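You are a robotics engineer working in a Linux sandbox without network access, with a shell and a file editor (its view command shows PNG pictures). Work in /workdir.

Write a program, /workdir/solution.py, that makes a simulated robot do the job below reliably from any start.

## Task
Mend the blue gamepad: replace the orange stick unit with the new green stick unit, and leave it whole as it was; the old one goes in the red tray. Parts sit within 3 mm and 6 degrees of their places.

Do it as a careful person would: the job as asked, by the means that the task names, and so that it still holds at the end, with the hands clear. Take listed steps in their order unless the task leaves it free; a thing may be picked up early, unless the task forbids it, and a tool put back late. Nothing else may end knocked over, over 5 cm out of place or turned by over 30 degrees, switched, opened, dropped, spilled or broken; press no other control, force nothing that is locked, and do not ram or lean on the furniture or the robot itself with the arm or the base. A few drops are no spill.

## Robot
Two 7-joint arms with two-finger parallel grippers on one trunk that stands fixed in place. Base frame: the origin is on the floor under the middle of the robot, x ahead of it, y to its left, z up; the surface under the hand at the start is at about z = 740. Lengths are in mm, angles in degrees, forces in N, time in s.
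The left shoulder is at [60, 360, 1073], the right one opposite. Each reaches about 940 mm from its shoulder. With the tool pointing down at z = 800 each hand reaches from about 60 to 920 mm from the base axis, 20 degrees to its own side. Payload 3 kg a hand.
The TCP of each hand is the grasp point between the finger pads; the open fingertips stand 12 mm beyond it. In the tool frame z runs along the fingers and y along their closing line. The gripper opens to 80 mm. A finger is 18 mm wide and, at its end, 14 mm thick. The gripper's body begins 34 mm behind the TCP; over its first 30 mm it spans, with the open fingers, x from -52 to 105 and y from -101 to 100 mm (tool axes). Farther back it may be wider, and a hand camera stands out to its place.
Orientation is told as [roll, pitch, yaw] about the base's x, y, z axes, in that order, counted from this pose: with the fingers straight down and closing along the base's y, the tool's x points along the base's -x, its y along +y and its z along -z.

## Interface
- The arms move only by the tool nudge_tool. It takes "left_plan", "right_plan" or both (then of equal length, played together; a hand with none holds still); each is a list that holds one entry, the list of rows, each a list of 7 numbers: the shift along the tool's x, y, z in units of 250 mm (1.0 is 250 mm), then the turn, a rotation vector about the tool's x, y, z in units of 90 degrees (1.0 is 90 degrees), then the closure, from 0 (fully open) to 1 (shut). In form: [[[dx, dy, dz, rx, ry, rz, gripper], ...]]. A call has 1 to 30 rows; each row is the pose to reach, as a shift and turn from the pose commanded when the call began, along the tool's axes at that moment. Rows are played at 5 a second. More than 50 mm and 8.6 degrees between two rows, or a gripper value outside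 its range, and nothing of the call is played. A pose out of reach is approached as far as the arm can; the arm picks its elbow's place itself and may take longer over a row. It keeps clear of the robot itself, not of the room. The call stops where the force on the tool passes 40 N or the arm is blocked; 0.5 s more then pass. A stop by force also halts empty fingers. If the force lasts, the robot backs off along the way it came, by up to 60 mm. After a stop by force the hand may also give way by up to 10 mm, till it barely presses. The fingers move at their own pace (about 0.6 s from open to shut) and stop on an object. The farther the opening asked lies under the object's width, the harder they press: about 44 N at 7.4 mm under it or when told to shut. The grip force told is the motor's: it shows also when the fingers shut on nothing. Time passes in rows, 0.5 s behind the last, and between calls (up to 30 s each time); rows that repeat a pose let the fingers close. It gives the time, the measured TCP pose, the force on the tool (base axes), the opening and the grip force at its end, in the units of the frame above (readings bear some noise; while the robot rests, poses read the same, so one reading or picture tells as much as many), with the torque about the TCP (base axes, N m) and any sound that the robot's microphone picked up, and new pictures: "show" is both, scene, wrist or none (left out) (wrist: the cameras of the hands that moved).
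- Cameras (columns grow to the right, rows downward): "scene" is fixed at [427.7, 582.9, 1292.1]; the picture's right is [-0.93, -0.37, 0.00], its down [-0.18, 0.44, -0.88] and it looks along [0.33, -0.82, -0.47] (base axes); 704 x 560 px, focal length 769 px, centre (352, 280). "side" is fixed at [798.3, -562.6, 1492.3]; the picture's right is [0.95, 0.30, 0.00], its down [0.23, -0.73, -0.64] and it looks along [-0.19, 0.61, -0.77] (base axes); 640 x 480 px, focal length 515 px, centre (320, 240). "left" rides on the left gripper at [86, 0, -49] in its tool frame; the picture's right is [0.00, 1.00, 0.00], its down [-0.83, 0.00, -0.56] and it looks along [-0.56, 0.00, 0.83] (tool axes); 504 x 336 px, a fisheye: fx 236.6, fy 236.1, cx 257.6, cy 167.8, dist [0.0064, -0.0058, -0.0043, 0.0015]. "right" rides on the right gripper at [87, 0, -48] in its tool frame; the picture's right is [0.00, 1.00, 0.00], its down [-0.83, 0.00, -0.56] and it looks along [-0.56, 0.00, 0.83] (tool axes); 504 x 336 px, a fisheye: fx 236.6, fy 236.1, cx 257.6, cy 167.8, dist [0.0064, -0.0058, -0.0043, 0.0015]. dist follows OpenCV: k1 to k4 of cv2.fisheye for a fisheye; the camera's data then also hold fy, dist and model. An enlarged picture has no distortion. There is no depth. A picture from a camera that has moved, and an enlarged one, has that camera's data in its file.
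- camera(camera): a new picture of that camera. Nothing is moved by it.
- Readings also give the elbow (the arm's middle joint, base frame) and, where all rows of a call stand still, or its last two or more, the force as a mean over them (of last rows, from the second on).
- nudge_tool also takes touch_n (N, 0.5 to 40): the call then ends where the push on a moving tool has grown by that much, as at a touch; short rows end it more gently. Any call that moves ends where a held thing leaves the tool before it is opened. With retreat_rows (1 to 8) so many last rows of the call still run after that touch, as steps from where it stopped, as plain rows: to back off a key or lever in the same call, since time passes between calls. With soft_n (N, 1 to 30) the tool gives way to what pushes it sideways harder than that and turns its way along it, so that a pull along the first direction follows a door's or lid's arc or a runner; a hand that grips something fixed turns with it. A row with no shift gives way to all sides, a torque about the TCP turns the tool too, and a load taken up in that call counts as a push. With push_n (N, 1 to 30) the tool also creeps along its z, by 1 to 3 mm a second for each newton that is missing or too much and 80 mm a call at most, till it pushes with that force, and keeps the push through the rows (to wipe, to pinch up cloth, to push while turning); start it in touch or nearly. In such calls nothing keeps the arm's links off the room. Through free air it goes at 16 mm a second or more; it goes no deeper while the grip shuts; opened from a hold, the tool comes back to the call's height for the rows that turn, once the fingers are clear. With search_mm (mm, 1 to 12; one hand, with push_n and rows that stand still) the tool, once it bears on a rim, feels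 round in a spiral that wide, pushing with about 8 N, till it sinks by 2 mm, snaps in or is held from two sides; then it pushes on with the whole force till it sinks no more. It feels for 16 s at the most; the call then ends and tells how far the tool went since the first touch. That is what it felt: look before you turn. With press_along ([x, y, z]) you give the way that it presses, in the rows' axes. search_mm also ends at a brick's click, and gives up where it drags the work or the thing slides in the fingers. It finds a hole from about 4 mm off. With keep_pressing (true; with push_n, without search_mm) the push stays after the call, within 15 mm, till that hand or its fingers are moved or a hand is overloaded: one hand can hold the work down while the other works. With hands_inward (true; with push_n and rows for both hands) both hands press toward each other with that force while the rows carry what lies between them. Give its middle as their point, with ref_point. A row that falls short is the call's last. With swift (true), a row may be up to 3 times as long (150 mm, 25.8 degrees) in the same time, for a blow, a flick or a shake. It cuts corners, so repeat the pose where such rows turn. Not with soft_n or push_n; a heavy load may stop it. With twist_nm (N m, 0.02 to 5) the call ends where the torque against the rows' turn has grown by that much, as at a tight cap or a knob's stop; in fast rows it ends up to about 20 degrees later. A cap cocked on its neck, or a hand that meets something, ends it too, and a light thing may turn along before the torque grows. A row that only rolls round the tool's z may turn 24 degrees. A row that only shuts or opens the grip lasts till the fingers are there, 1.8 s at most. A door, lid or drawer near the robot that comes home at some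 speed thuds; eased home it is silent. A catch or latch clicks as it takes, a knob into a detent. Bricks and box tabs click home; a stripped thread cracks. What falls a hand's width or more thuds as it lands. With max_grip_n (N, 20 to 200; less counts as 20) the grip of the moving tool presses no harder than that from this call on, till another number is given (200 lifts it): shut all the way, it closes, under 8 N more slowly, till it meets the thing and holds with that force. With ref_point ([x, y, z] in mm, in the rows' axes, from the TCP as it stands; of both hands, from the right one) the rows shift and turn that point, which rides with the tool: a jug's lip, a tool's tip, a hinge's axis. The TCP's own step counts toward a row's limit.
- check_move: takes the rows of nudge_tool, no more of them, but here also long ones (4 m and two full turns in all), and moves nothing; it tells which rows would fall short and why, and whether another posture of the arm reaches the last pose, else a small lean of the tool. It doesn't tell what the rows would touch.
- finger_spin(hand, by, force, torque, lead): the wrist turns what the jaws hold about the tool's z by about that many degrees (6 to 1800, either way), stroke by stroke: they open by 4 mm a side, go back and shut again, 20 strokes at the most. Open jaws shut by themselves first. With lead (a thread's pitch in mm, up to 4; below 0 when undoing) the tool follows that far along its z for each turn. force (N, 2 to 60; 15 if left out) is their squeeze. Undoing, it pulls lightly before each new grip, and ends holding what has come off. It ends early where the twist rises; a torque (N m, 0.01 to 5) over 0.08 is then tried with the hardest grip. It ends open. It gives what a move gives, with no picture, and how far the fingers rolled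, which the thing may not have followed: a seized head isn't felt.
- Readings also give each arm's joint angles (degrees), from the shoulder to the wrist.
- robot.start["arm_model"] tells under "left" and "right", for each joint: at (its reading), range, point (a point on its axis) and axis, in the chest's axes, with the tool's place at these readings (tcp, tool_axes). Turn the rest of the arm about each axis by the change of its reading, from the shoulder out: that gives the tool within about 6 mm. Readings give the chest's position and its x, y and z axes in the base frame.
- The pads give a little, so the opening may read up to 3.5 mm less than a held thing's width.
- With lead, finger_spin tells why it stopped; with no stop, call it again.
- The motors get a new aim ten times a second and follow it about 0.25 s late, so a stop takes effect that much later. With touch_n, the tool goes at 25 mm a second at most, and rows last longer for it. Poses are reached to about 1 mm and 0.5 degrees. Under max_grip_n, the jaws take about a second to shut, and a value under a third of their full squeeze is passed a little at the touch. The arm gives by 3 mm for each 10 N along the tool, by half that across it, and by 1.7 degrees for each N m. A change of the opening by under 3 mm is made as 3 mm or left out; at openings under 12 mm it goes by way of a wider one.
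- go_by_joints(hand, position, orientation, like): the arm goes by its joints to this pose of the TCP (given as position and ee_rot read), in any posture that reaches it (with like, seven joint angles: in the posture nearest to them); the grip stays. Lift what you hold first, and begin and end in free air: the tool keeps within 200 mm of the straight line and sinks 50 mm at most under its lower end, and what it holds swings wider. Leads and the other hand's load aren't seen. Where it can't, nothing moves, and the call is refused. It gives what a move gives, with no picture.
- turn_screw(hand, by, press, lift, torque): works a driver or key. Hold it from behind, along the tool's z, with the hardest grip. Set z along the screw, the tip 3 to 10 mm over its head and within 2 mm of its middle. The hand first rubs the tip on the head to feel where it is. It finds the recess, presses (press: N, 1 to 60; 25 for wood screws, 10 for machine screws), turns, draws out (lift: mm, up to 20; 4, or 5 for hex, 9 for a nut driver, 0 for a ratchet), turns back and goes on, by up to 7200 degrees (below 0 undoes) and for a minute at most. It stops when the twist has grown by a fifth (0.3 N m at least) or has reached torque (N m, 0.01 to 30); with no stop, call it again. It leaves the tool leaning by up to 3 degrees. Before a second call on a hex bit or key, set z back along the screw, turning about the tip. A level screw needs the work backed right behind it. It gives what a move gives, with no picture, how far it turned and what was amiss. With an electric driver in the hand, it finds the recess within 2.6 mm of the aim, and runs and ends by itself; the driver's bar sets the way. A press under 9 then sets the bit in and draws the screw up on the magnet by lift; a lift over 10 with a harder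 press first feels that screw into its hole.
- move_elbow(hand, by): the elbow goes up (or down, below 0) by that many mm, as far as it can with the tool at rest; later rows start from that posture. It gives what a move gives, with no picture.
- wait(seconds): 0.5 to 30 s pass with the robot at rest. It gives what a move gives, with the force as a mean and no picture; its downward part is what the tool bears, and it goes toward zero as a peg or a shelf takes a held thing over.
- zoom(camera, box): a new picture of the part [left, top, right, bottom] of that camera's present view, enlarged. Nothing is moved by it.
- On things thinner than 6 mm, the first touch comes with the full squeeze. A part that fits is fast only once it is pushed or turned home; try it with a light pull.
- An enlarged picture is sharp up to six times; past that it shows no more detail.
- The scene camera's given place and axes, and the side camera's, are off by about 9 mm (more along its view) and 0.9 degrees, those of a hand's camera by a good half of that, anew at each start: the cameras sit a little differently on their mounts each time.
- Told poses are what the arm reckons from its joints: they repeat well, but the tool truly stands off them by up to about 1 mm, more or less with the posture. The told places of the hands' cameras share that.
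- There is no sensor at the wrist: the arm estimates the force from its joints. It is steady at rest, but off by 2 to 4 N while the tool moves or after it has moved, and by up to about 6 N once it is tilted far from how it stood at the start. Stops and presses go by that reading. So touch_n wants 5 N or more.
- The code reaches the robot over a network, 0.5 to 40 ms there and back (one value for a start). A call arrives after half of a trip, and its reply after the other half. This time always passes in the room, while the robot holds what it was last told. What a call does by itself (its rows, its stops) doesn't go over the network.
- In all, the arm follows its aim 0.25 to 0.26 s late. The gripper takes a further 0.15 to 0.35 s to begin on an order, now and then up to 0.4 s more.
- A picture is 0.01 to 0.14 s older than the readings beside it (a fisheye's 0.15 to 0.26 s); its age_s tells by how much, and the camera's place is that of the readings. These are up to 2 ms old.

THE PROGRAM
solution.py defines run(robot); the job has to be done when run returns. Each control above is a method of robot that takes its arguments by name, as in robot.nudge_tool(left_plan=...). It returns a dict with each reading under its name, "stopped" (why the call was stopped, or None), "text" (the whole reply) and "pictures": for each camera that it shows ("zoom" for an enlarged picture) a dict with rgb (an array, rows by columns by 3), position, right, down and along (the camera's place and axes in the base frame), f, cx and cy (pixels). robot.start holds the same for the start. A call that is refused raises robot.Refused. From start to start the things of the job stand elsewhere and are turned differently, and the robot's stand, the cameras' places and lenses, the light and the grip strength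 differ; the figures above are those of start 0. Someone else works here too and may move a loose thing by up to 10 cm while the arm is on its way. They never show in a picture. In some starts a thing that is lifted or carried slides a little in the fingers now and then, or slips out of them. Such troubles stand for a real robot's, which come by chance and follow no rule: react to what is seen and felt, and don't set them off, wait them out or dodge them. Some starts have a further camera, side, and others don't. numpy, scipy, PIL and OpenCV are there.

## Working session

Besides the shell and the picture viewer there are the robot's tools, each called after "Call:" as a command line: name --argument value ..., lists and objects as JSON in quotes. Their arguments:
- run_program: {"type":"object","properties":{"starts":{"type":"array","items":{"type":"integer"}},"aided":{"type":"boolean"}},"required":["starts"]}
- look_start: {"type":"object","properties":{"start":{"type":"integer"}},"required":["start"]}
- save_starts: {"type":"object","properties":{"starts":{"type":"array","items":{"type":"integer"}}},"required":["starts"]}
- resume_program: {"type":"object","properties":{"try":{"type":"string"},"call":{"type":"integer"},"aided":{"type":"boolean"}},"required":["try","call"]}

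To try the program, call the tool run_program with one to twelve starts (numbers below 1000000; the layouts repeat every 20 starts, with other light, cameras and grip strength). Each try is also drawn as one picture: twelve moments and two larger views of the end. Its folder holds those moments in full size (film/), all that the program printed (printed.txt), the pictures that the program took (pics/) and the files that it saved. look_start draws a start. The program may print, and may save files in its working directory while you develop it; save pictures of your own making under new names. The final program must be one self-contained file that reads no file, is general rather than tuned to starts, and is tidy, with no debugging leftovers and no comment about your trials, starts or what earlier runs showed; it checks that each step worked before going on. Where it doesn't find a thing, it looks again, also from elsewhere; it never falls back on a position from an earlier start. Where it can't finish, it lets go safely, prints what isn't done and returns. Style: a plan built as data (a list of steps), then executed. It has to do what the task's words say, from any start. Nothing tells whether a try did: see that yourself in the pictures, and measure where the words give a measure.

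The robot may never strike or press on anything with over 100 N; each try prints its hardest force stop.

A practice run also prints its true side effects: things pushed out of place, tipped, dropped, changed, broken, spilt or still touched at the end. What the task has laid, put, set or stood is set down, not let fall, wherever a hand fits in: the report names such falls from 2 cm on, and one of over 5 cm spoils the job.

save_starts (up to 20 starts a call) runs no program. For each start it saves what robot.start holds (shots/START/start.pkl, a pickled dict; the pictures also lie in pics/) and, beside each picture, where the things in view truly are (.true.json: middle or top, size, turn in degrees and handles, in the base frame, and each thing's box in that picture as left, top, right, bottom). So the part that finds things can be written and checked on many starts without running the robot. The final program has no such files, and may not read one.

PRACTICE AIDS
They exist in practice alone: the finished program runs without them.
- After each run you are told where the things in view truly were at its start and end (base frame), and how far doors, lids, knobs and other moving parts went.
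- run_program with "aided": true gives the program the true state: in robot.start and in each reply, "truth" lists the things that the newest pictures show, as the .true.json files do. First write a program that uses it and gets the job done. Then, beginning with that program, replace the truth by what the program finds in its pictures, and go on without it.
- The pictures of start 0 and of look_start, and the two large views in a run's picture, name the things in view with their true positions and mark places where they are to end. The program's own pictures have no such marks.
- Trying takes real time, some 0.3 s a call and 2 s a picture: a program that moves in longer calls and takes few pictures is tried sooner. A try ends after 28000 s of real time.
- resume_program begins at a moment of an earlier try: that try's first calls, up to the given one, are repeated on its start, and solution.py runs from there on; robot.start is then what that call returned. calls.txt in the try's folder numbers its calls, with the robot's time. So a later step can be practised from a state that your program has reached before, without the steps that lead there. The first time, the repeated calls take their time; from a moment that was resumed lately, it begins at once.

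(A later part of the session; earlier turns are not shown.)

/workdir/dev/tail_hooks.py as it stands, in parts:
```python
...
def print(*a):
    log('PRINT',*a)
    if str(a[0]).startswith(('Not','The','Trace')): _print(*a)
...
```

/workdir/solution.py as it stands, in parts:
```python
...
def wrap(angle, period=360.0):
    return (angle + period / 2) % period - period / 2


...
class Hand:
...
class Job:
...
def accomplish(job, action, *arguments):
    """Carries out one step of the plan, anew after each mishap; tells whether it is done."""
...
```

View /workdir/pics/sheet_054_start129_40.png

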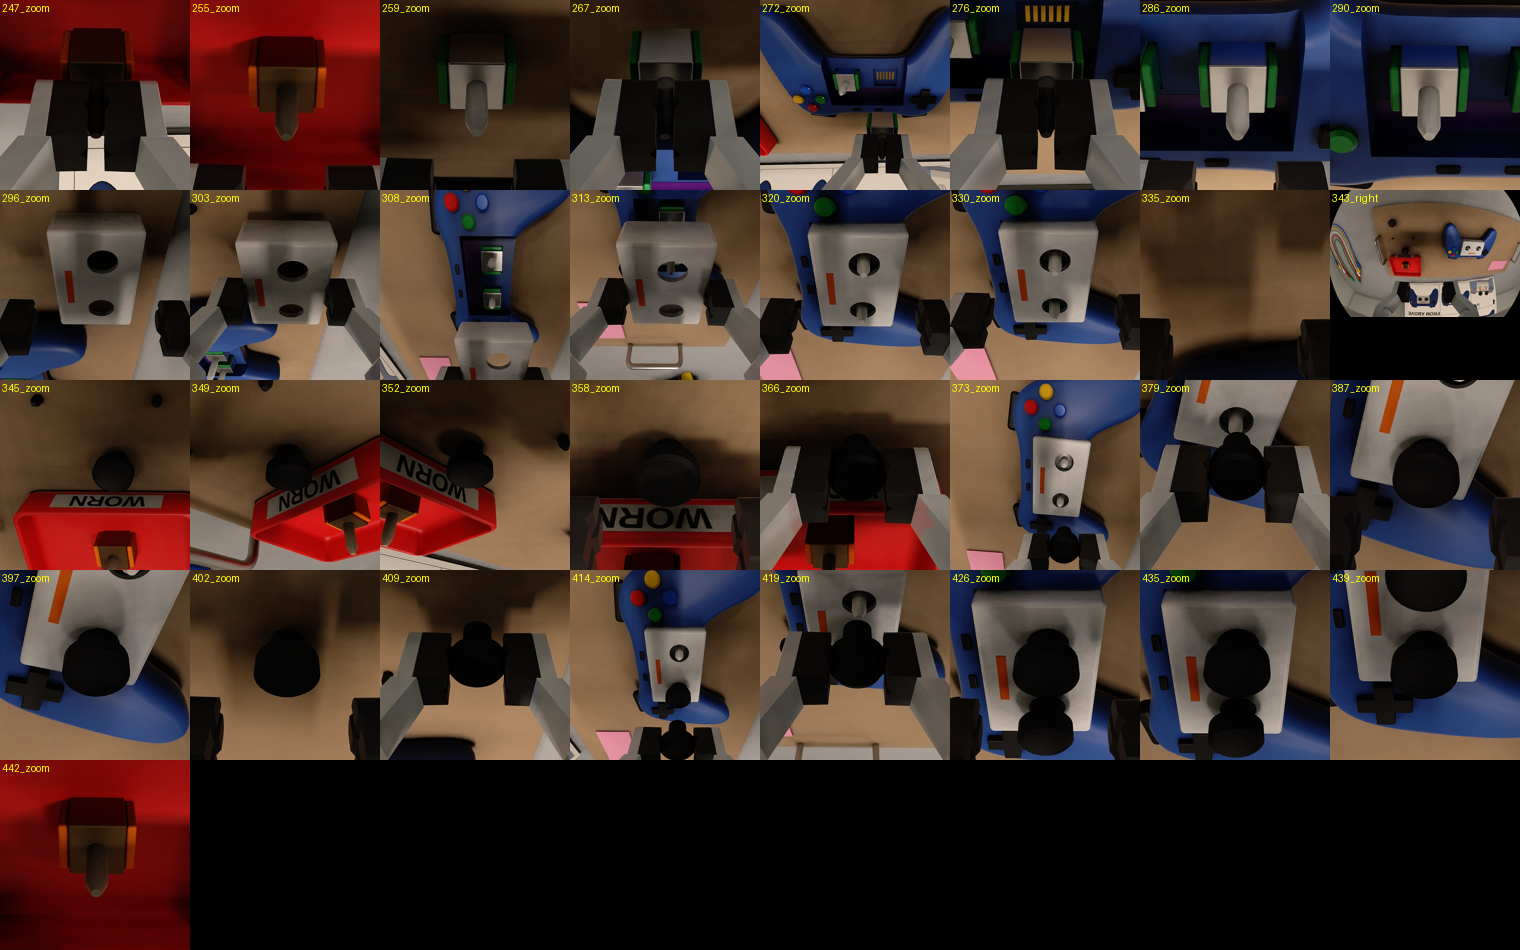

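Call:
run_program --starts '[120,124,130,131,132,133,134,135,136,137,138,139]'

```text
start 120: the program ran to its end; ended at 399 s after 379 calls; force stops 0; side effects: none; picture: runs/059_start120/film.png
truly, at the start (base frame, mm): green stick unit middle [787.0, 112.0, 763.0], turned 38.0 degrees; black thumb grip middle [676.0, -32.0, 787.0], turned -90.0 degrees; black thumb grip middle [676.0, -67.0, 787.0], turned -90.0 degrees; stick cover middle [679.0, -50.0, 771.0], turned -90.0 degrees; mend tray top [760.0, -245.0, 750.0], turned -90.0 degrees; red tray middle [760.0, -245.0, 757.0], turned -90.0 degrees; blue jack plug middle [788.0, -476.0, 746.0], turned -90.0 degrees; blue patch lead middle [654.0, -578.0, 742.0]; yellow patch lead middle [679.0, -578.0, 742.0]; yellow cloth middle [649.0, 502.0, 763.0], its own corners [[647.0, 508.0, 741.0], [619.0, 407.0, 741.0], [632.0, 477.0, 800.0], [670.0, 620.0, 741.0]], 22% lying open; white patch lead middle [704.0, -578.0, 742.0]; yellow jack plug middle [816.0, -494.0, 746.0], turned -90.0 degrees; red patch lead middle [731.0, -578.0, 742.0]; blue gamepad middle [672.0, -50.0, 760.0], turned -90.0 degrees; green patch lead middle [758.0, -578.0, 742.0]
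truly, at the end (base frame, mm): green stick unit middle [676.0, -35.0, 772.0], turned 90.0 degrees; black thumb grip middle [677.0, -35.0, 787.0], turned -89.0 degrees; black thumb grip middle [676.0, -70.0, 787.0], turned -90.0 degrees; stick cover middle [679.0, -53.0, 771.0], turned -90.0 degrees; orange stick unit middle [758.0, -243.0, 765.0], turned -90.0 degrees; mend tray top [760.0, -245.0, 750.0], turned -90.0 degrees; yellow cloth middle [649.0, 502.0, 763.0], its own corners [[647.0, 508.0, 741.0], [619.0, 407.0, 741.0], [632.0, 477.0, 800.0], [670.0, 620.0, 741.0]], 22% lying open; blue patch lead middle [654.0, -578.0, 742.0]; yellow patch lead middle [679.0, -578.0, 742.0]; white patch lead middle [704.0, -578.0, 742.0]; red patch lead middle [731.0, -578.0, 742.0]; blue jack plug middle [788.0, -476.0, 746.0], turned -90.0 degrees; green patch lead middle [758.0, -578.0, 742.0]; red tray middle [760.0, -245.0, 757.0], turned -90.0 degrees; yellow jack plug middle [816.0, -494.0, 746.0], turned -90.0 degrees
The gamepad is mended.

start 124: the program ran to its end; ended at 402 s after 396 calls; force stops 0; side effects: none; picture: runs/059_start124/film.png
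truly, at the start (base frame, mm): green stick unit middle [817.0, 111.0, 761.0], turned 168.0 degrees; black thumb grip middle [676.0, -82.0, 787.0], turned -90.0 degrees; black thumb grip middle [676.0, -117.0, 787.0], turned -90.0 degrees; stick cover middle [679.0, -100.0, 771.0], turned -90.0 degrees; mend tray top [760.0, -295.0, 750.0], turned -90.0 degrees; blue gamepad middle [672.0, -100.0, 760.0], turned -90.0 degrees; brown work board middle [700.0, -100.0, 762.0], turned -90.0 degrees; red tray middle [760.0, -295.0, 757.0], turned -90.0 degrees; blue patch lead middle [654.0, -628.0, 742.0]; blue jack plug middle [788.0, -526.0, 746.0], turned -90.0 degrees; yellow patch lead middle [679.0, -628.0, 742.0]; yellow cloth middle [649.0, 452.0, 763.0], its own corners [[647.0, 458.0, 741.0], [619.0, 357.0, 741.0], [632.0, 427.0, 800.0], [670.0, 570.0, 741.0]], 22% lying open; white patch lead middle [704.0, -628.0, 742.0]; red patch lead middle [731.0, -628.0, 742.0]; yellow jack plug middle [816.0, -544.0, 746.0], turned -90.0 degrees
truly, at the end (base frame, mm): green stick unit middle [675.0, -83.0, 772.0], turned 90.0 degrees; black thumb grip middle [675.0, -83.0, 787.0], turned -89.0 degrees; black thumb grip middle [676.0, -118.0, 787.0], turned -90.0 degrees; stick cover middle [679.0, -100.0, 771.0], turned -90.0 degrees; orange stick unit middle [758.0, -292.0, 765.0], turned -90.0 degrees; mend tray top [760.0, -295.0, 750.0], turned -90.0 degrees; yellow cloth middle [649.0, 452.0, 763.0], its own corners [[647.0, 458.0, 741.0], [619.0, 357.0, 741.0], [632.0, 427.0, 800.0], [670.0, 570.0, 741.0]], 22% lying open; blue patch lead middle [654.0, -628.0, 742.0]; yellow patch lead middle [679.0, -628.0, 742.0]; white patch lead middle [704.0,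 -628.0, 742.0]; red tray middle [760.0, -295.0, 757.0], turned -90.0 degrees; red patch lead middle [731.0, -628.0, 742.0]; blue jack plug middle [788.0, -526.0, 746.0], turned -90.0 degrees; green patch lead middle [758.0, -628.0, 742.0]; yellow jack plug middle [816.0, -544.0, 746.0], turned -90.0 degrees
The gamepad is mended.

start 130: the program ran to its end; ended at 400 s after 347 calls; force stops 0; side effects: none; picture: runs/059_start130/film.png
truly, at the start (base frame, mm): green stick unit middle [839.0, 188.0, 759.0], turned -17.0 degrees; black thumb grip middle [676.0, 18.0, 787.0], turned -90.0 degrees; black thumb grip middle [676.0, -17.0, 787.0], turned -90.0 degrees; stick cover middle [679.0, 0.0, 771.0], turned -90.0 degrees; mend tray top [760.0, -195.0, 750.0], turned -90.0 degrees; red tray middle [760.0, -195.0, 757.0], turned -90.0 degrees; blue gamepad middle [672.0, 0.0, 760.0], turned -90.0 degrees; brown work board middle [700.0, 0.0, 762.0], turned -90.0 degrees; yellow cloth middle [649.0, 551.0, 763.0], its own corners [[648.0, 558.0, 741.0], [619.0, 457.0, 741.0], [632.0, 527.0, 800.0], [670.0, 669.0, 741.0]], 22% lying open
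truly, at the end (base frame, mm): green stick unit middle [676.0, 17.0, 772.0], turned -90.0 degrees; black thumb grip middle [676.0, 17.0, 787.0], turned -90.0 degrees; black thumb grip middle [675.0, -18.0, 787.0], turned -90.0 degrees; stick cover middle [679.0, -1.0, 771.0], turned -90.0 degrees; orange stick unit middle [756.0, -193.0, 765.0], turned -90.0 degrees; mend tray top [760.0, -195.0, 750.0], turned -90.0 degrees; yellow cloth middle [649.0, 551.0, 763.0], its own corners [[648.0, 558.0, 741.0], [619.0, 457.0, 741.0], [632.0, 527.0, 800.0], [670.0, 669.0, 741.0]], 22% lying open; blue patch lead middle [653.0, -528.0, 742.0]; yellow patch lead middle [678.0, -528.0, 742.0]; white patch lead middle [704.0, -528.0, 742.0]; red patch lead middle [731.0, -528.0, 742.0]; green patch lead middle [758.0, -528.0, 742.0]; blue jack plug middle [788.0, -426.0, 746.0], turned -90.0 degrees; yellow jack plug middle [816.0, -444.0, 746.0], turned -90.0 degrees; red tray middle [760.0, -195.0, 757.0], turned -90.0 degrees; white jack plug middle [844.0, -462.0, 746.0], turned -90.0 degrees
The gamepad is mended.

start 131: the program ran to its end; ended at 402 s after 376 calls; force stops 0; side effects: none; picture: runs/059_start131/film.png
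truly, at the start (base frame, mm): green stick unit middle [727.0, 182.0, 761.0], turned -130.0 degrees; black thumb grip middle [676.0, 68.0, 787.0], turned -90.0 degrees; black thumb grip middle [676.0, 33.0, 787.0], turned -90.0 degrees; stick cover middle [679.0, 50.0, 771.0], turned -90.0 degrees; mend tray top [760.0, -145.0, 750.0], turned -90.0 degrees; red tray middle [760.0, -145.0, 757.0], turned -90.0 degrees; blue jack plug middle [788.0, -376.0, 746.0], turned -90.0 degrees; blue gamepad middle [672.0, 50.0, 760.0], turned -90.0 degrees; yellow jack plug middle [816.0, -394.0, 746.0], turned -90.0 degrees; brown work board middle [700.0, 50.0, 762.0], turned -90.0 degrees; blue patch lead middle [653.0, -478.0, 742.0]; yellow patch lead middle [678.0, -478.0, 742.0]; white patch lead middle [704.0, -478.0, 742.0]; red patch lead middle [731.0, -478.0, 742.0]; white jack plug middle [844.0, -412.0, 746.0], turned -90.0 degrees; green patch lead middle [758.0, -478.0, 742.0]
truly, at the end (base frame, mm): green stick unit middle [676.0, 67.0, 772.0], turned -90.0 degrees; black thumb grip middle [676.0, 66.0, 787.0], turned -92.0 degrees; black thumb grip middle [675.0, 31.0, 787.0], turned -82.0 degrees; stick cover middle [679.0, 49.0, 771.0], turned -90.0 degrees; orange stick unit middle [757.0, -144.0, 765.0], turned -91.0 degrees; mend tray top [760.0, -145.0, 750.0], turned -90.0 degrees; blue patch lead middle [653.0, -478.0, 742.0]; yellow patch lead middle [678.0, -478.0, 742.0]; yellow cloth middle [649.0, 601.0, 763.0], its own corners [[648.0, 608.0, 741.0], [619.0, 507.0, 741.0], [632.0, 577.0, 800.0], [670.0, 719.0, 741.0]], 22% lying open; white patch lead middle [704.0, -478.0, 742.0]; red patch lead middle [731.0, -478.0, 742.0]; green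 patch lead middle [758.0, -478.0, 742.0]; blue jack plug middle [788.0, -376.0, 746.0], turned -90.0 degrees; yellow jack plug middle [816.0, -394.0, 746.0], turned -90.0 degrees; blue jack plug middle [788.0, -580.0, 746.0], turned -90.0 degrees; yellow jack plug middle [816.0, -562.0, 746.0], turned -90.0 degrees
The gamepad is mended.

start 132: the program ran to its end; ended at 394 s after 336 calls; force stops 0; side effects: none; picture: runs/059_start132/film.png
truly, at the start (base frame, mm): green stick unit middle [722.0, -137.0, 761.0], turned -173.0 degrees; black thumb grip middle [626.0, -82.0, 787.0], turned -90.0 degrees; black thumb grip middle [626.0, -117.0, 787.0], turned -90.0 degrees; stick cover middle [629.0, -100.0, 771.0], turned -90.0 degrees; mend tray top [710.0, -295.0, 750.0], turned -90.0 degrees; blue gamepad middle [622.0, -100.0, 760.0], turned -90.0 degrees; red tray middle [710.0, -295.0, 757.0], turned -90.0 degrees; brown work board middle [650.0, -100.0, 762.0], turned -90.0 degrees; yellow cloth middle [599.0, 452.0, 763.0], its own corners [[597.0, 458.0, 741.0], [569.0, 357.0, 741.0], [582.0, 427.0, 800.0], [620.0, 570.0, 741.0]], 22% lying open
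truly, at the end (base frame, mm): green stick unit middle [626.0, -83.0, 772.0], turned -90.0 degrees; black thumb grip middle [626.0, -83.0, 787.0], turned -91.0 degrees; black thumb grip middle [626.0, -118.0, 787.0], turned -90.0 degrees; stick cover middle [629.0, -100.0, 771.0], turned -90.0 degrees; orange stick unit middle [709.0, -291.0, 765.0], turned -90.0 degrees; mend tray top [710.0, -295.0, 750.0], turned -90.0 degrees; yellow cloth middle [599.0, 452.0, 763.0], its own corners [[597.0, 458.0, 741.0], [569.0, 357.0, 741.0], [582.0, 427.0, 800.0], [620.0, 570.0, 741.0]], 22% lying open; blue patch lead middle [604.0, -628.0, 742.0]; yellow patch lead middle [629.0, -628.0, 742.0]; red tray middle [710.0, -295.0, 757.0], turned -90.0 degrees; white patch lead middle [654.0, -628.0, 742.0]; blue jack plug middle [738.0, -526.0, 746.0], turned -90.0 degrees; red patch lead middle [681.0, -628.0, 742.0]; green patch lead middle [708.0, -628.0, 742.0]; yellow jack plug middle [766.0, -544.0, 746.0], turned -90.0 degrees; white jack plug middle [795.0, -562.0, 746.0], turned -90.0 degrees
The gamepad is mended.

start 133: the program ran to its end; ended at 409 s after 353 calls; force stops 0; side effects: none; picture: runs/059_start133/film.png
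truly, at the start (base frame, mm): green stick unit middle [706.0, 32.0, 761.0], turned 75.0 degrees; black thumb grip middle [626.0, -32.0, 787.0], turned -90.0 degrees; black thumb grip middle [626.0, -67.0, 787.0], turned -90.0 degrees; stick cover middle [629.0, -50.0, 771.0], turned -90.0 degrees; mend tray top [710.0, -245.0, 750.0], turned -90.0 degrees; red tray middle [710.0, -245.0, 757.0], turned -90.0 degrees; blue gamepad middle [622.0, -50.0, 760.0], turned -90.0 degrees; brown work board middle [650.0, -50.0, 762.0], turned -90.0 degrees; blue jack plug middle [738.0, -476.0, 746.0], turned -90.0 degrees; yellow jack plug middle [766.0, -494.0, 746.0], turned -90.0 degrees; blue gamepad leaflet middle [896.0, -31.0, 873.0], turned -90.0 degrees
truly, at the end (base frame, mm): green stick unit middle [626.0, -33.0, 772.0], turned 90.0 degrees; black thumb grip middle [626.0, -33.0, 787.0], turned -83.0 degrees; black thumb grip middle [626.0, -68.0, 787.0], turned -89.0 degrees; stick cover middle [629.0, -51.0, 771.0], turned -90.0 degrees; orange stick unit middle [709.0, -242.0, 765.0], turned -90.0 degrees; mend tray top [710.0, -245.0, 750.0], turned -90.0 degrees; yellow cloth middle [599.0, 502.0, 763.0], its own corners [[597.0, 508.0, 741.0], [569.0, 407.0, 741.0], [582.0, 477.0, 800.0], [620.0, 620.0, 741.0]], 22% lying open; blue patch lead middle [604.0, -578.0, 742.0]; yellow patch lead middle [629.0, -578.0, 742.0]; white patch lead middle [654.0, -578.0, 742.0]; red patch lead middle [681.0, -578.0, 742.0]; blue jack plug middle [738.0, -476.0, 746.0], turned -90.0 degrees; green patch lead middle [708.0, -578.0, 742.0]; red tray middle [710.0, -245.0, 757.0], turned -90.0 degrees; yellow jack plug middle [766.0, -494.0, 746.0], turned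 -90.0 degrees; white jack plug middle [795.0, -512.0, 746.0], turned -90.0 degrees
Hitch: the cover is no longer where it was
The gamepad is mended.

start 134: the program ran to its end; ended at 385 s after 332 calls; force stops 0; side effects: none; picture: runs/059_start134/film.png
truly, at the start (base frame, mm): green stick unit middle [738.0, 61.0, 761.0], turned 27.0 degrees; black thumb grip middle [626.0, 68.0, 787.0], turned -90.0 degrees; black thumb grip middle [626.0, 33.0, 787.0], turned -90.0 degrees; stick cover middle [629.0, 50.0, 771.0], turned -90.0 degrees; mend tray top [710.0, -145.0, 750.0], turned -90.0 degrees; red tray middle [710.0, -145.0, 757.0], turned -90.0 degrees; blue gamepad middle [622.0, 50.0, 760.0], turned -90.0 degrees; brown work board middle [650.0, 50.0, 762.0], turned -90.0 degrees; blue jack plug middle [738.0, -376.0, 746.0], turned -90.0 degrees; yellow cloth middle [599.0, 601.0, 763.0], its own corners [[598.0, 608.0, 741.0], [569.0, 507.0, 741.0], [582.0, 577.0, 800.0], [620.0, 719.0, 741.0]], 22% lying open; blue gamepad leaflet middle [901.0, -7.0, 873.0], turned -90.0 degrees
truly, at the end (base frame, mm): green stick unit middle [625.0, 67.0, 772.0], turned 90.0 degrees; black thumb grip middle [625.0, 66.0, 787.0], turned -90.0 degrees; black thumb grip middle [625.0, 31.0, 787.0], turned -90.0 degrees; stick cover middle [628.0, 49.0, 771.0], turned -90.0 degrees; orange stick unit middle [706.0, -144.0, 765.0], turned -90.0 degrees; mend tray top [710.0, -145.0, 750.0], turned -90.0 degrees; blue patch lead middle [603.0, -478.0, 742.0]; yellow patch lead middle [628.0, -478.0, 742.0]; white patch lead middle [654.0, -478.0, 742.0]; yellow cloth middle [599.0, 601.0, 763.0], its own corners [[598.0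, 608.0, 741.0], [569.0, 507.0, 741.0], [582.0, 577.0, 800.0], [620.0, 719.0, 741.0]], 22% lying open; red patch lead middle [681.0, -478.0, 742.0]; green patch lead middle [708.0, -478.0, 742.0]; blue jack plug middle [738.0, -376.0, 746.0], turned -90.0 degrees; yellow jack plug middle [766.0, -394.0, 746.0], turned -90.0 degrees; blue jack plug middle [738.0, -580.0, 746.0], turned -90.0 degrees; white jack plug middle [794.0, -412.0, 746.0], turned -90.0 degrees
The gamepad is mended.

start 135: the program ran to its end; ended at 426 s after 366 calls; force stops 0; side effects: none; picture: runs/059_start135/film.png
truly, at the start (base frame, mm): green stick unit middle [793.0, 99.0, 758.0], turned -50.0 degrees; black thumb grip middle [626.0, 18.0, 787.0], turned -90.0 degrees; black thumb grip middle [626.0, -17.0, 787.0], turned -90.0 degrees; stick cover middle [629.0, 0.0, 771.0], turned -90.0 degrees; mend tray top [710.0, -195.0, 750.0], turned -90.0 degrees; red tray middle [710.0, -195.0, 757.0], turned -90.0 degrees; blue gamepad middle [622.0, 0.0, 760.0], turned -90.0 degrees; brown work board middle [650.0, 0.0, 762.0], turned -90.0 degrees
truly, at the end (base frame, mm): green stick unit middle [626.0, 17.0, 772.0], turned -90.0 degrees; black thumb grip middle [626.0, 17.0, 787.0], turned -91.0 degrees; black thumb grip middle [625.0, -18.0, 787.0], turned -90.0 degrees; stick cover middle [629.0, 0.0, 771.0], turned -90.0 degrees; orange stick unit middle [708.0, -193.0, 765.0], turned -90.0 degrees; mend tray top [710.0, -195.0, 750.0], turned -90.0 degrees; yellow cloth middle [599.0, 552.0, 763.0], its own corners [[597.0, 558.0, 741.0], [569.0, 457.0, 741.0], [581.0, 527.0, 800.0], [620.0, 670.0, 741.0]], 22% lying open; blue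 patch lead middle [604.0, -528.0, 742.0]; yellow patch lead middle [629.0, -528.0, 742.0]; white patch lead middle [654.0, -528.0, 742.0]; red patch lead middle [681.0, -528.0, 742.0]; green patch lead middle [708.0, -528.0, 742.0]; blue jack plug middle [738.0, -426.0, 746.0], turned -90.0 degrees; yellow jack plug middle [766.0, -444.0, 746.0], turned -90.0 degrees; white jack plug middle [794.0, -462.0, 746.0], turned -90.0 degrees; red tray middle [710.0, -195.0, 757.0], turned -90.0 degrees
Hitch: the cover is no longer where it was
The gamepad is mended.

start 136: the program ran to its end; ended at 374 s after 334 calls; force stops 0; side effects: none; picture: runs/059_start136/film.png
truly, at the start (base frame, mm): green stick unit middle [687.0, 158.0, 761.0], turned -64.0 degrees; black thumb grip middle [626.0, -32.0, 787.0], turned -90.0 degrees; black thumb grip middle [626.0, -67.0, 787.0], turned -90.0 degrees; stick cover middle [629.0, -50.0, 771.0], turned -90.0 degrees; mend tray top [710.0, -245.0, 750.0], turned -90.0 degrees; red tray middle [710.0, -245.0, 757.0], turned -90.0 degrees; blue gamepad middle [622.0, -50.0, 760.0], turned -90.0 degrees; brown work board middle [650.0, -50.0, 762.0], turned -90.0 degrees; blue jack plug middle [738.0, -476.0, 746.0], turned -90.0 degrees; yellow jack plug middle [766.0, -494.0, 746.0], turned -90.0 degrees; blue patch lead middle [604.0, -578.0, 742.0]; yellow patch lead middle [629.0, -578.0, 742.0]; white patch lead middle [654.0, -578.0, 742.0]; red patch lead middle [681.0, -578.0, 742.0]; white jack plug middle [795.0, -512.0, 746.0], turned -90.0 degrees; blue gamepad leaflet middle [912.0, -32.0, 873.0], turned -92.0 degrees
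truly, at the end (base frame, mm): green stick unit middle [626.0, -32.0, 772.0], turned -90.0 degrees; black thumb grip middle [626.0, -32.0, 787.0], turned -87.0 degrees; black thumb grip middle [626.0, -68.0, 787.0], turned -90.0 degrees; stick cover middle [629.0, -50.0, 771.0], turned -90.0 degrees; orange stick unit middle [708.0, -242.0, 765.0], turned -90.0 degrees; mend tray top [710.0, -245.0, 750.0], turned -90.0 degrees; yellow cloth middle [599.0, 502.0, 763.0], its own corners [[597.0, 508.0, 741.0], [569.0, 407.0, 741.0], [582.0, 477.0, 800.0], [620.0, 620.0, 741.0]], 22% lying open; blue patch lead middle [604.0, -578.0, 742.0]; yellow patch lead middle [629.0, -578.0, 742.0]; white patch lead middle [654.0, -578.0, 742.0]; red patch lead middle [681.0, -578.0, 742.0]; blue jack plug middle [738.0, -476.0, 746.0], turned -90.0 degrees; green patch lead middle [708.0, -578.0, 742.0]; red tray middle [710.0, -245.0, 757.0], turned -90.0 degrees; yellow jack plug middle [766.0, -494.0, 746.0], turned -90.0 degrees; white jack plug middle [795.0, -512.0, 746.0], turned -90.0 degrees
The gamepad is mended.

start 137: the program ran to its end; ended at 432 s after 367 calls; force stops 0; side effects: none; picture: runs/059_start137/film.png
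truly, at the start (base frame, mm): green stick unit middle [654.0, 181.0, 761.0], turned 15.0 degrees; black thumb grip middle [626.0, 18.0, 787.0], turned -90.0 degrees; black thumb grip middle [626.0, -17.0, 787.0], turned -90.0 degrees; stick cover middle [629.0, 0.0, 771.0], turned -90.0 degrees; mend tray top [710.0, -195.0, 750.0], turned -90.0 degrees; red tray middle [710.0, -195.0, 757.0], turned -90.0 degrees; blue gamepad middle [622.0, 0.0, 760.0], turned -90.0 degrees; brown work board middle [650.0, 0.0, 762.0], turned -90.0 degrees; blue jack plug middle [738.0, -426.0, 746.0], turned -90.0 degrees
truly, at the end (base frame, mm): green stick unit middle [625.0, 17.0, 772.0], turned 90.0 degrees; black thumb grip middle [625.0, 17.0, 787.0], turned -90.0 degrees; black thumb grip middle [626.0, -19.0, 787.0], turned -90.0 degrees; stick cover middle [629.0, -1.0, 771.0], turned -90.0 degrees; orange stick unit middle [710.0, -193.0, 765.0], turned -93.0 degrees; mend tray top [710.0, -195.0, 750.0], turned -90.0 degrees; yellow cloth middle [599.0, 552.0, 763.0], its own corners [[597.0, 558.0, 741.0], [569.0, 457.0, 741.0], [581.0, 527.0, 800.0], [620.0, 670.0, 741.0]], 22% lying open; blue patch lead middle [604.0, -528.0, 742.0]; yellow patch lead middle [629.0, -528.0, 742.0]; white patch lead middle [654.0, -528.0, 742.0]; red patch lead middle [681.0, -528.0, 742.0]; green patch lead middle [708.0, -528.0, 742.0]; blue jack plug middle [738.0, -426.0, 746.0], turned -90.0 degrees; yellow jack plug middle [766.0, -444.0, 746.0], turned -90.0 degrees; white jack plug middle [794.0, -462.0, 746.0], turned -90.0 degrees; red tray middle [710.0, -195.0, 757.0], turned -90.0 degrees
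Hitch: the right hand did not get there: stopped in row 9 (right hand): the held thing left the tool; the commanded pose is now the measured one
The gamepad is mended.

start 138: the program ran to its end; ended at 404 s after 349 calls; force stops 0; side effects: none; picture: runs/059_start138/film.png
truly, at the start (base frame, mm): green stick unit middle [823.0, -67.0, 761.0], turned 78.0 degrees; black thumb grip middle [726.0, -32.0, 787.0], turned -90.0 degrees; black thumb grip middle [726.0, -67.0, 787.0], turned -90.0 degrees; stick cover middle [729.0, -50.0, 771.0], turned -90.0 degrees; mend tray top [810.0, -245.0, 750.0], turned -90.0 degrees; blue patch lead middle [704.0, -578.0, 742.0]; yellow patch lead middle [729.0, -578.0, 742.0]; red tray middle [810.0, -245.0, 757.0], turned -90.0 degrees; white patch lead middle [754.0, -578.0, 742.0]; blue jack plug middle [838.0, -476.0, 746.0], turned -90.0 degrees; red patch lead middle [781.0, -578.0, 742.0]; green patch lead middle [808.0, -578.0, 742.0]; yellow jack plug middle [866.0, -494.0, 746.0], turned -90.0 degrees
truly, at the end (base frame, mm): green stick unit middle [726.0, -32.0, 772.0], turned 90.0 degrees; black thumb grip middle [726.0, -32.0, 787.0], turned -90.0 degrees; black thumb grip middle [726.0, -68.0, 787.0], turned -86.0 degrees; stick cover middle [729.0, -50.0, 771.0], turned -90.0 degrees; orange stick unit middle [793.0, -271.0, 765.0], turned -89.0 degrees; mend tray top [810.0, -245.0, 750.0], turned -90.0 degrees; yellow cloth middle [699.0, 502.0, 763.0], its own corners [[697.0, 508.0, 741.0], [669.0, 407.0, 741.0], [682.0, 477.0, 800.0], [720.0, 620.0, 741.0]], 22% lying open; blue patch lead middle [704.0, -578.0, 742.0]; yellow patch lead middle [729.0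, -578.0, 742.0]; white patch lead middle [754.0, -578.0, 742.0]; red patch lead middle [781.0, -578.0, 742.0]; green patch lead middle [808.0, -578.0, 742.0]; blue jack plug middle [838.0, -476.0, 746.0], turned -90.0 degrees
The gamepad is mended.

start 139: the program ran to its end; ended at 381 s after 332 calls; force stops 0; side effects: none; picture: runs/059_start139/film.png
truly, at the start (base frame, mm): green stick unit middle [658.0, 155.0, 761.0], turned 120.0 degrees; black thumb grip middle [626.0, 18.0, 787.0], turned -90.0 degrees; black thumb grip middle [626.0, -17.0, 787.0], turned -90.0 degrees; stick cover middle [629.0, 0.0, 771.0], turned -90.0 degrees; mend tray top [710.0, -195.0, 750.0], turned -90.0 degrees; red tray middle [710.0, -195.0, 757.0], turned -90.0 degrees; blue gamepad middle [622.0, 0.0, 760.0], turned -90.0 degrees; brown work board middle [650.0, 0.0, 762.0], turned -90.0 degrees; blue jack plug middle [738.0, -426.0, 746.0], turned -90.0 degrees; blue patch lead middle [604.0, -528.0, 742.0]; yellow patch lead middle [629.0, -528.0, 742.0]; yellow jack plug middle [766.0, -444.0, 746.0], turned -90.0 degrees; white patch lead middle [654.0, -528.0, 742.0]; red patch lead middle [681.0, -528.0, 742.0]
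truly, at the end (base frame, mm): green stick unit middle [625.0, 17.0, 772.0], turned 90.0 degrees; black thumb grip middle [625.0, 17.0, 787.0], turned -91.0 degrees; black thumb grip middle [626.0, -17.0, 787.0], turned -90.0 degrees; stick cover middle [629.0, 0.0, 771.0], turned -90.0 degrees; orange stick unit middle [708.0, -192.0, 765.0], turned -93.0 degrees; mend tray top [710.0, -195.0, 750.0], turned -90.0 degrees; yellow cloth middle [599.0, 552.0, 763.0], its own corners [[597.0, 558.0, 741.0], [569.0, 457.0, 741.0], [581.0, 527.0, 800.0], [620.0, 670.0, 741.0]], 22% lying open; blue patch lead middle [604.0, -528.0, 742.0]; yellow patch lead middle [629.0, -528.0, 742.0]; white patch lead middle [654.0, -528.0, 742.0]; red patch lead middle [681.0, -528.0, 742.0]; green patch lead middle [708.0, -528.0, 742.0]; blue jack plug middle [738.0, -426.0, 746.0], turned -90.0 degrees; yellow jack plug middle [766.0, -444.0, 746.0], turned -90.0 degrees; white jack plug middle [794.0, -462.0, 746.0], turned -90.0 degrees; red tray middle [710.0, -195.0, 757.0], turned -90.0 degrees
The gamepad is mended.
```

```bash
cd /workdir; cp solution.py old/solution_final_v9.py; rm -rf old/src_v9; cp -r src old/src_v9; tail -30 dev/tail_hooks.py; cat > dev/spin.py <<'E'

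import traceback as _tb
_st = {'on': False, 'prev': None, 'log': []}
_follow0 = Hand.follow
def _thumbs(robot):
    r = robot.camera(camera='scene')
    return [(np.array(t['centre']), t['yaw'], t['tilt']) for t in r.get('truth', []) if t['name'] == 'black thumb grip']
def _follow1(self, way, dwell=1, **o):
    ok = _follow0(self, way, dwell, **o)
    if _st['on'] and self.side == 'right':
        fr = [f for f in _tb.extract_stack() if f.name in ('take', 'put', 'release', 'seat', 'lift', 'wiggle', 'push', 'shut_on', 'set_jaws', 'rise', 'go', 'line_up')]
        names = [f.name for f in fr]
        if 'line_up' not in names and not ('go' in names and not self.load):
            now = _thumbs(self.robot)
            if _st['prev'] and len(now) == len(_st['prev']) == 2:
                for k, (a, b) in enumerate(zip(_st['prev'], now)):
                    if abs(wrap(a[1] - b[1])) >= 2 or abs(a[2] - b[2]) >= 2:
                        _st['log'].append(f"{_st['tag']} t{k} {'>'.join(f'{f.name}{f.lineno}' for f in fr)} yaw {a[1]:.0f}>{b[1]:.0f} tilt {a[2]}>{b[2]} d{np.round(b[0]-a[0]).astype(int).tolist()} off{np.round(b[0]-self.pose.p,1)[:2].tolist()}")
            _st['prev'] = now
    return ok
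Hand.follow = _follow1
def run(robot):
    job = Job(robot)
    accomplish(job, 'clear_hands')
    _st['on'] = True
    for n in range(2):
        for name, where in (('right', 'board'), ('left', 'board'), ('left', 'home'), ('right', 'home')):
            _st['tag'] = f'{n}{name[0]}-{where}'
            accomplish(job, 'bring', name + ' thumb grip', where)
    print('\n'.join(_st['log'])); print('end', [(t[1], t[2]) for t in _thumbs(robot)])
E
cat src/p*.py dev/spin.py > solution.py; grep -n "def take" -A105 solution.py | grep -n "hand\.\|self\.\(go\|lift\|release\|seat\)" | cut -d: -f2- | cut -c1-90
```

```text
        return g
_init=Job.__init__
def _i(self,robot): _init(self,robot); _JOB[0]=self
Job.__init__=_i
_ident=Job.identify
def _id(self,views,part,point,tilts):
    _pk.dump(dict(n=[v.n for v in views],part=part.name,point=point,tilts=tilts),open(f'i{views[0].n:03d}.pkl','wb'))
    t=_time.process_time(); b=_ident(self,views,part,point,tilts); c=b.pose@part.centre
    log(f"     ident {b.match:.2f}/{b.seen}",c.round(1),f'y{b.pose.yaw:.0f} t{b.pose.tilt:.0f}',_tr(c,25),f'{_time.process_time()-t:.1f}s'); return b
Job.identify=_id
_bring=Job.bring
def _b(self,*a): log('=====',*a); return _bring(self,*a)
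Job.bring=_b
def _ti(self,*a): Exception.__init__(self,*a); log('!!!!!',*a)
Trouble.__init__=_ti
_run=run
_print=print
def print(*a):
    log('PRINT',*a)
    if str(a[0]).startswith(('Not','The','Trace')): _print(*a)
def run(robot):
    _SPY[0]=_Spy(robot)
    try: _run(_SPY[0])
    except Exception: log(_tb.format_exc()); _print(_tb.format_exc().strip().split('\n')[-1][:200])
_T0=_time.time(); _lo=Job.lookouts
def _l(self,about):
    for x in _lo(self,about):
        if _time.time()-_T0>6000: raise RuntimeError('dev time guard')
        yield x
Job.lookouts=_l
1318-        hand.set_jaws(hold.gap)
1319-        self.go(hand, self.over_all(Pose([*grip.p[:2], (part.pose @ part.points)[:, 2
1320-        hand.move(grip, pace=6, touch_n=8)
1322-        if np.linalg.norm(hand.pose.p - grip.p) > 2.5:
1325-        if not any(hand.shut_on(hold) for _ in range(2)):
1328-        hand.load, part.hold, part.held = part, hold, squared(hand.pose.inverse() @ p
1332-            self.lift(hand, grip.shifted(aside + UP), 3)
1333-        self.lift(hand, grip.shifted(aside + 12 * UP), 3)
1336-                hand.wiggle()       # one that binds on its stem would take the gamep
1337-            self.lift(hand, grip.shifted(36 * UP), 12)
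1343-        part = hand.load
1347-            self.go(hand, hover.shifted(-1.75 * part.lift * hover.R[:, 0] + 30 * UP),
1350-        self.go(hand, hover)
1351-        if where == 'tray' and not self.see_tray(hand, hand.pose @ part.held @ part.c
1356-        self.go(hand, goal.shifted((lift - 3) * UP))
1357-        hand.move(goal.shifted(-1.5 * UP), pace=4, touch_n=7)
1360-            if hand.grips and hand.pose.p[2] > allowed:
1361-                hand.push(12, **feeling)
1362-        if not hand.grips or hand.pose.p[2] > allowed:
1363-            if hand.grips and where != 'home':
1366-        self.release(hand, goal @ part.held)
1368-            self.seat(hand, part)
1372-        part = hand.load
1373-        hand.set_jaws(part.hold.gap)
1374-        hand.rise((place @ part.points)[:, 2].max() + 24 - hand.aim.p[2])
1375-        hand.load, part.pose = None, upright(place.p, place.yaw)
1377-            part.spun = Pose(R=hand.aim.R @ DOWNWARD).yaw - self.gamepad.yaw - part.y
1383-        hand.set_jaws(part.hold.shut)
1384-        if hand.grips:
1385-            hand.load = part
1392-            top = Pose(home @ [0, 0, part.top + 12], hand.aim.R @ turn([0, -pitch_of(
1393-            hand.set_jaws(0)
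1394-            self.go(hand, top.shifted(12 * UP))
1395-            hand.move(top.shifted(-3 * UP), pace=3, touch_n=6)
1398-                    if not hand.snapped:
1399-                        hand.push(force, soft_n=1.5)
1401-                hand.push(part.press)
1402-            hand.move(top.shifted(16 * UP), pace=15)
1403-            hand.set_jaws(60)
1411-        if isinstance(part, Cover) and not hand.snapped:
```

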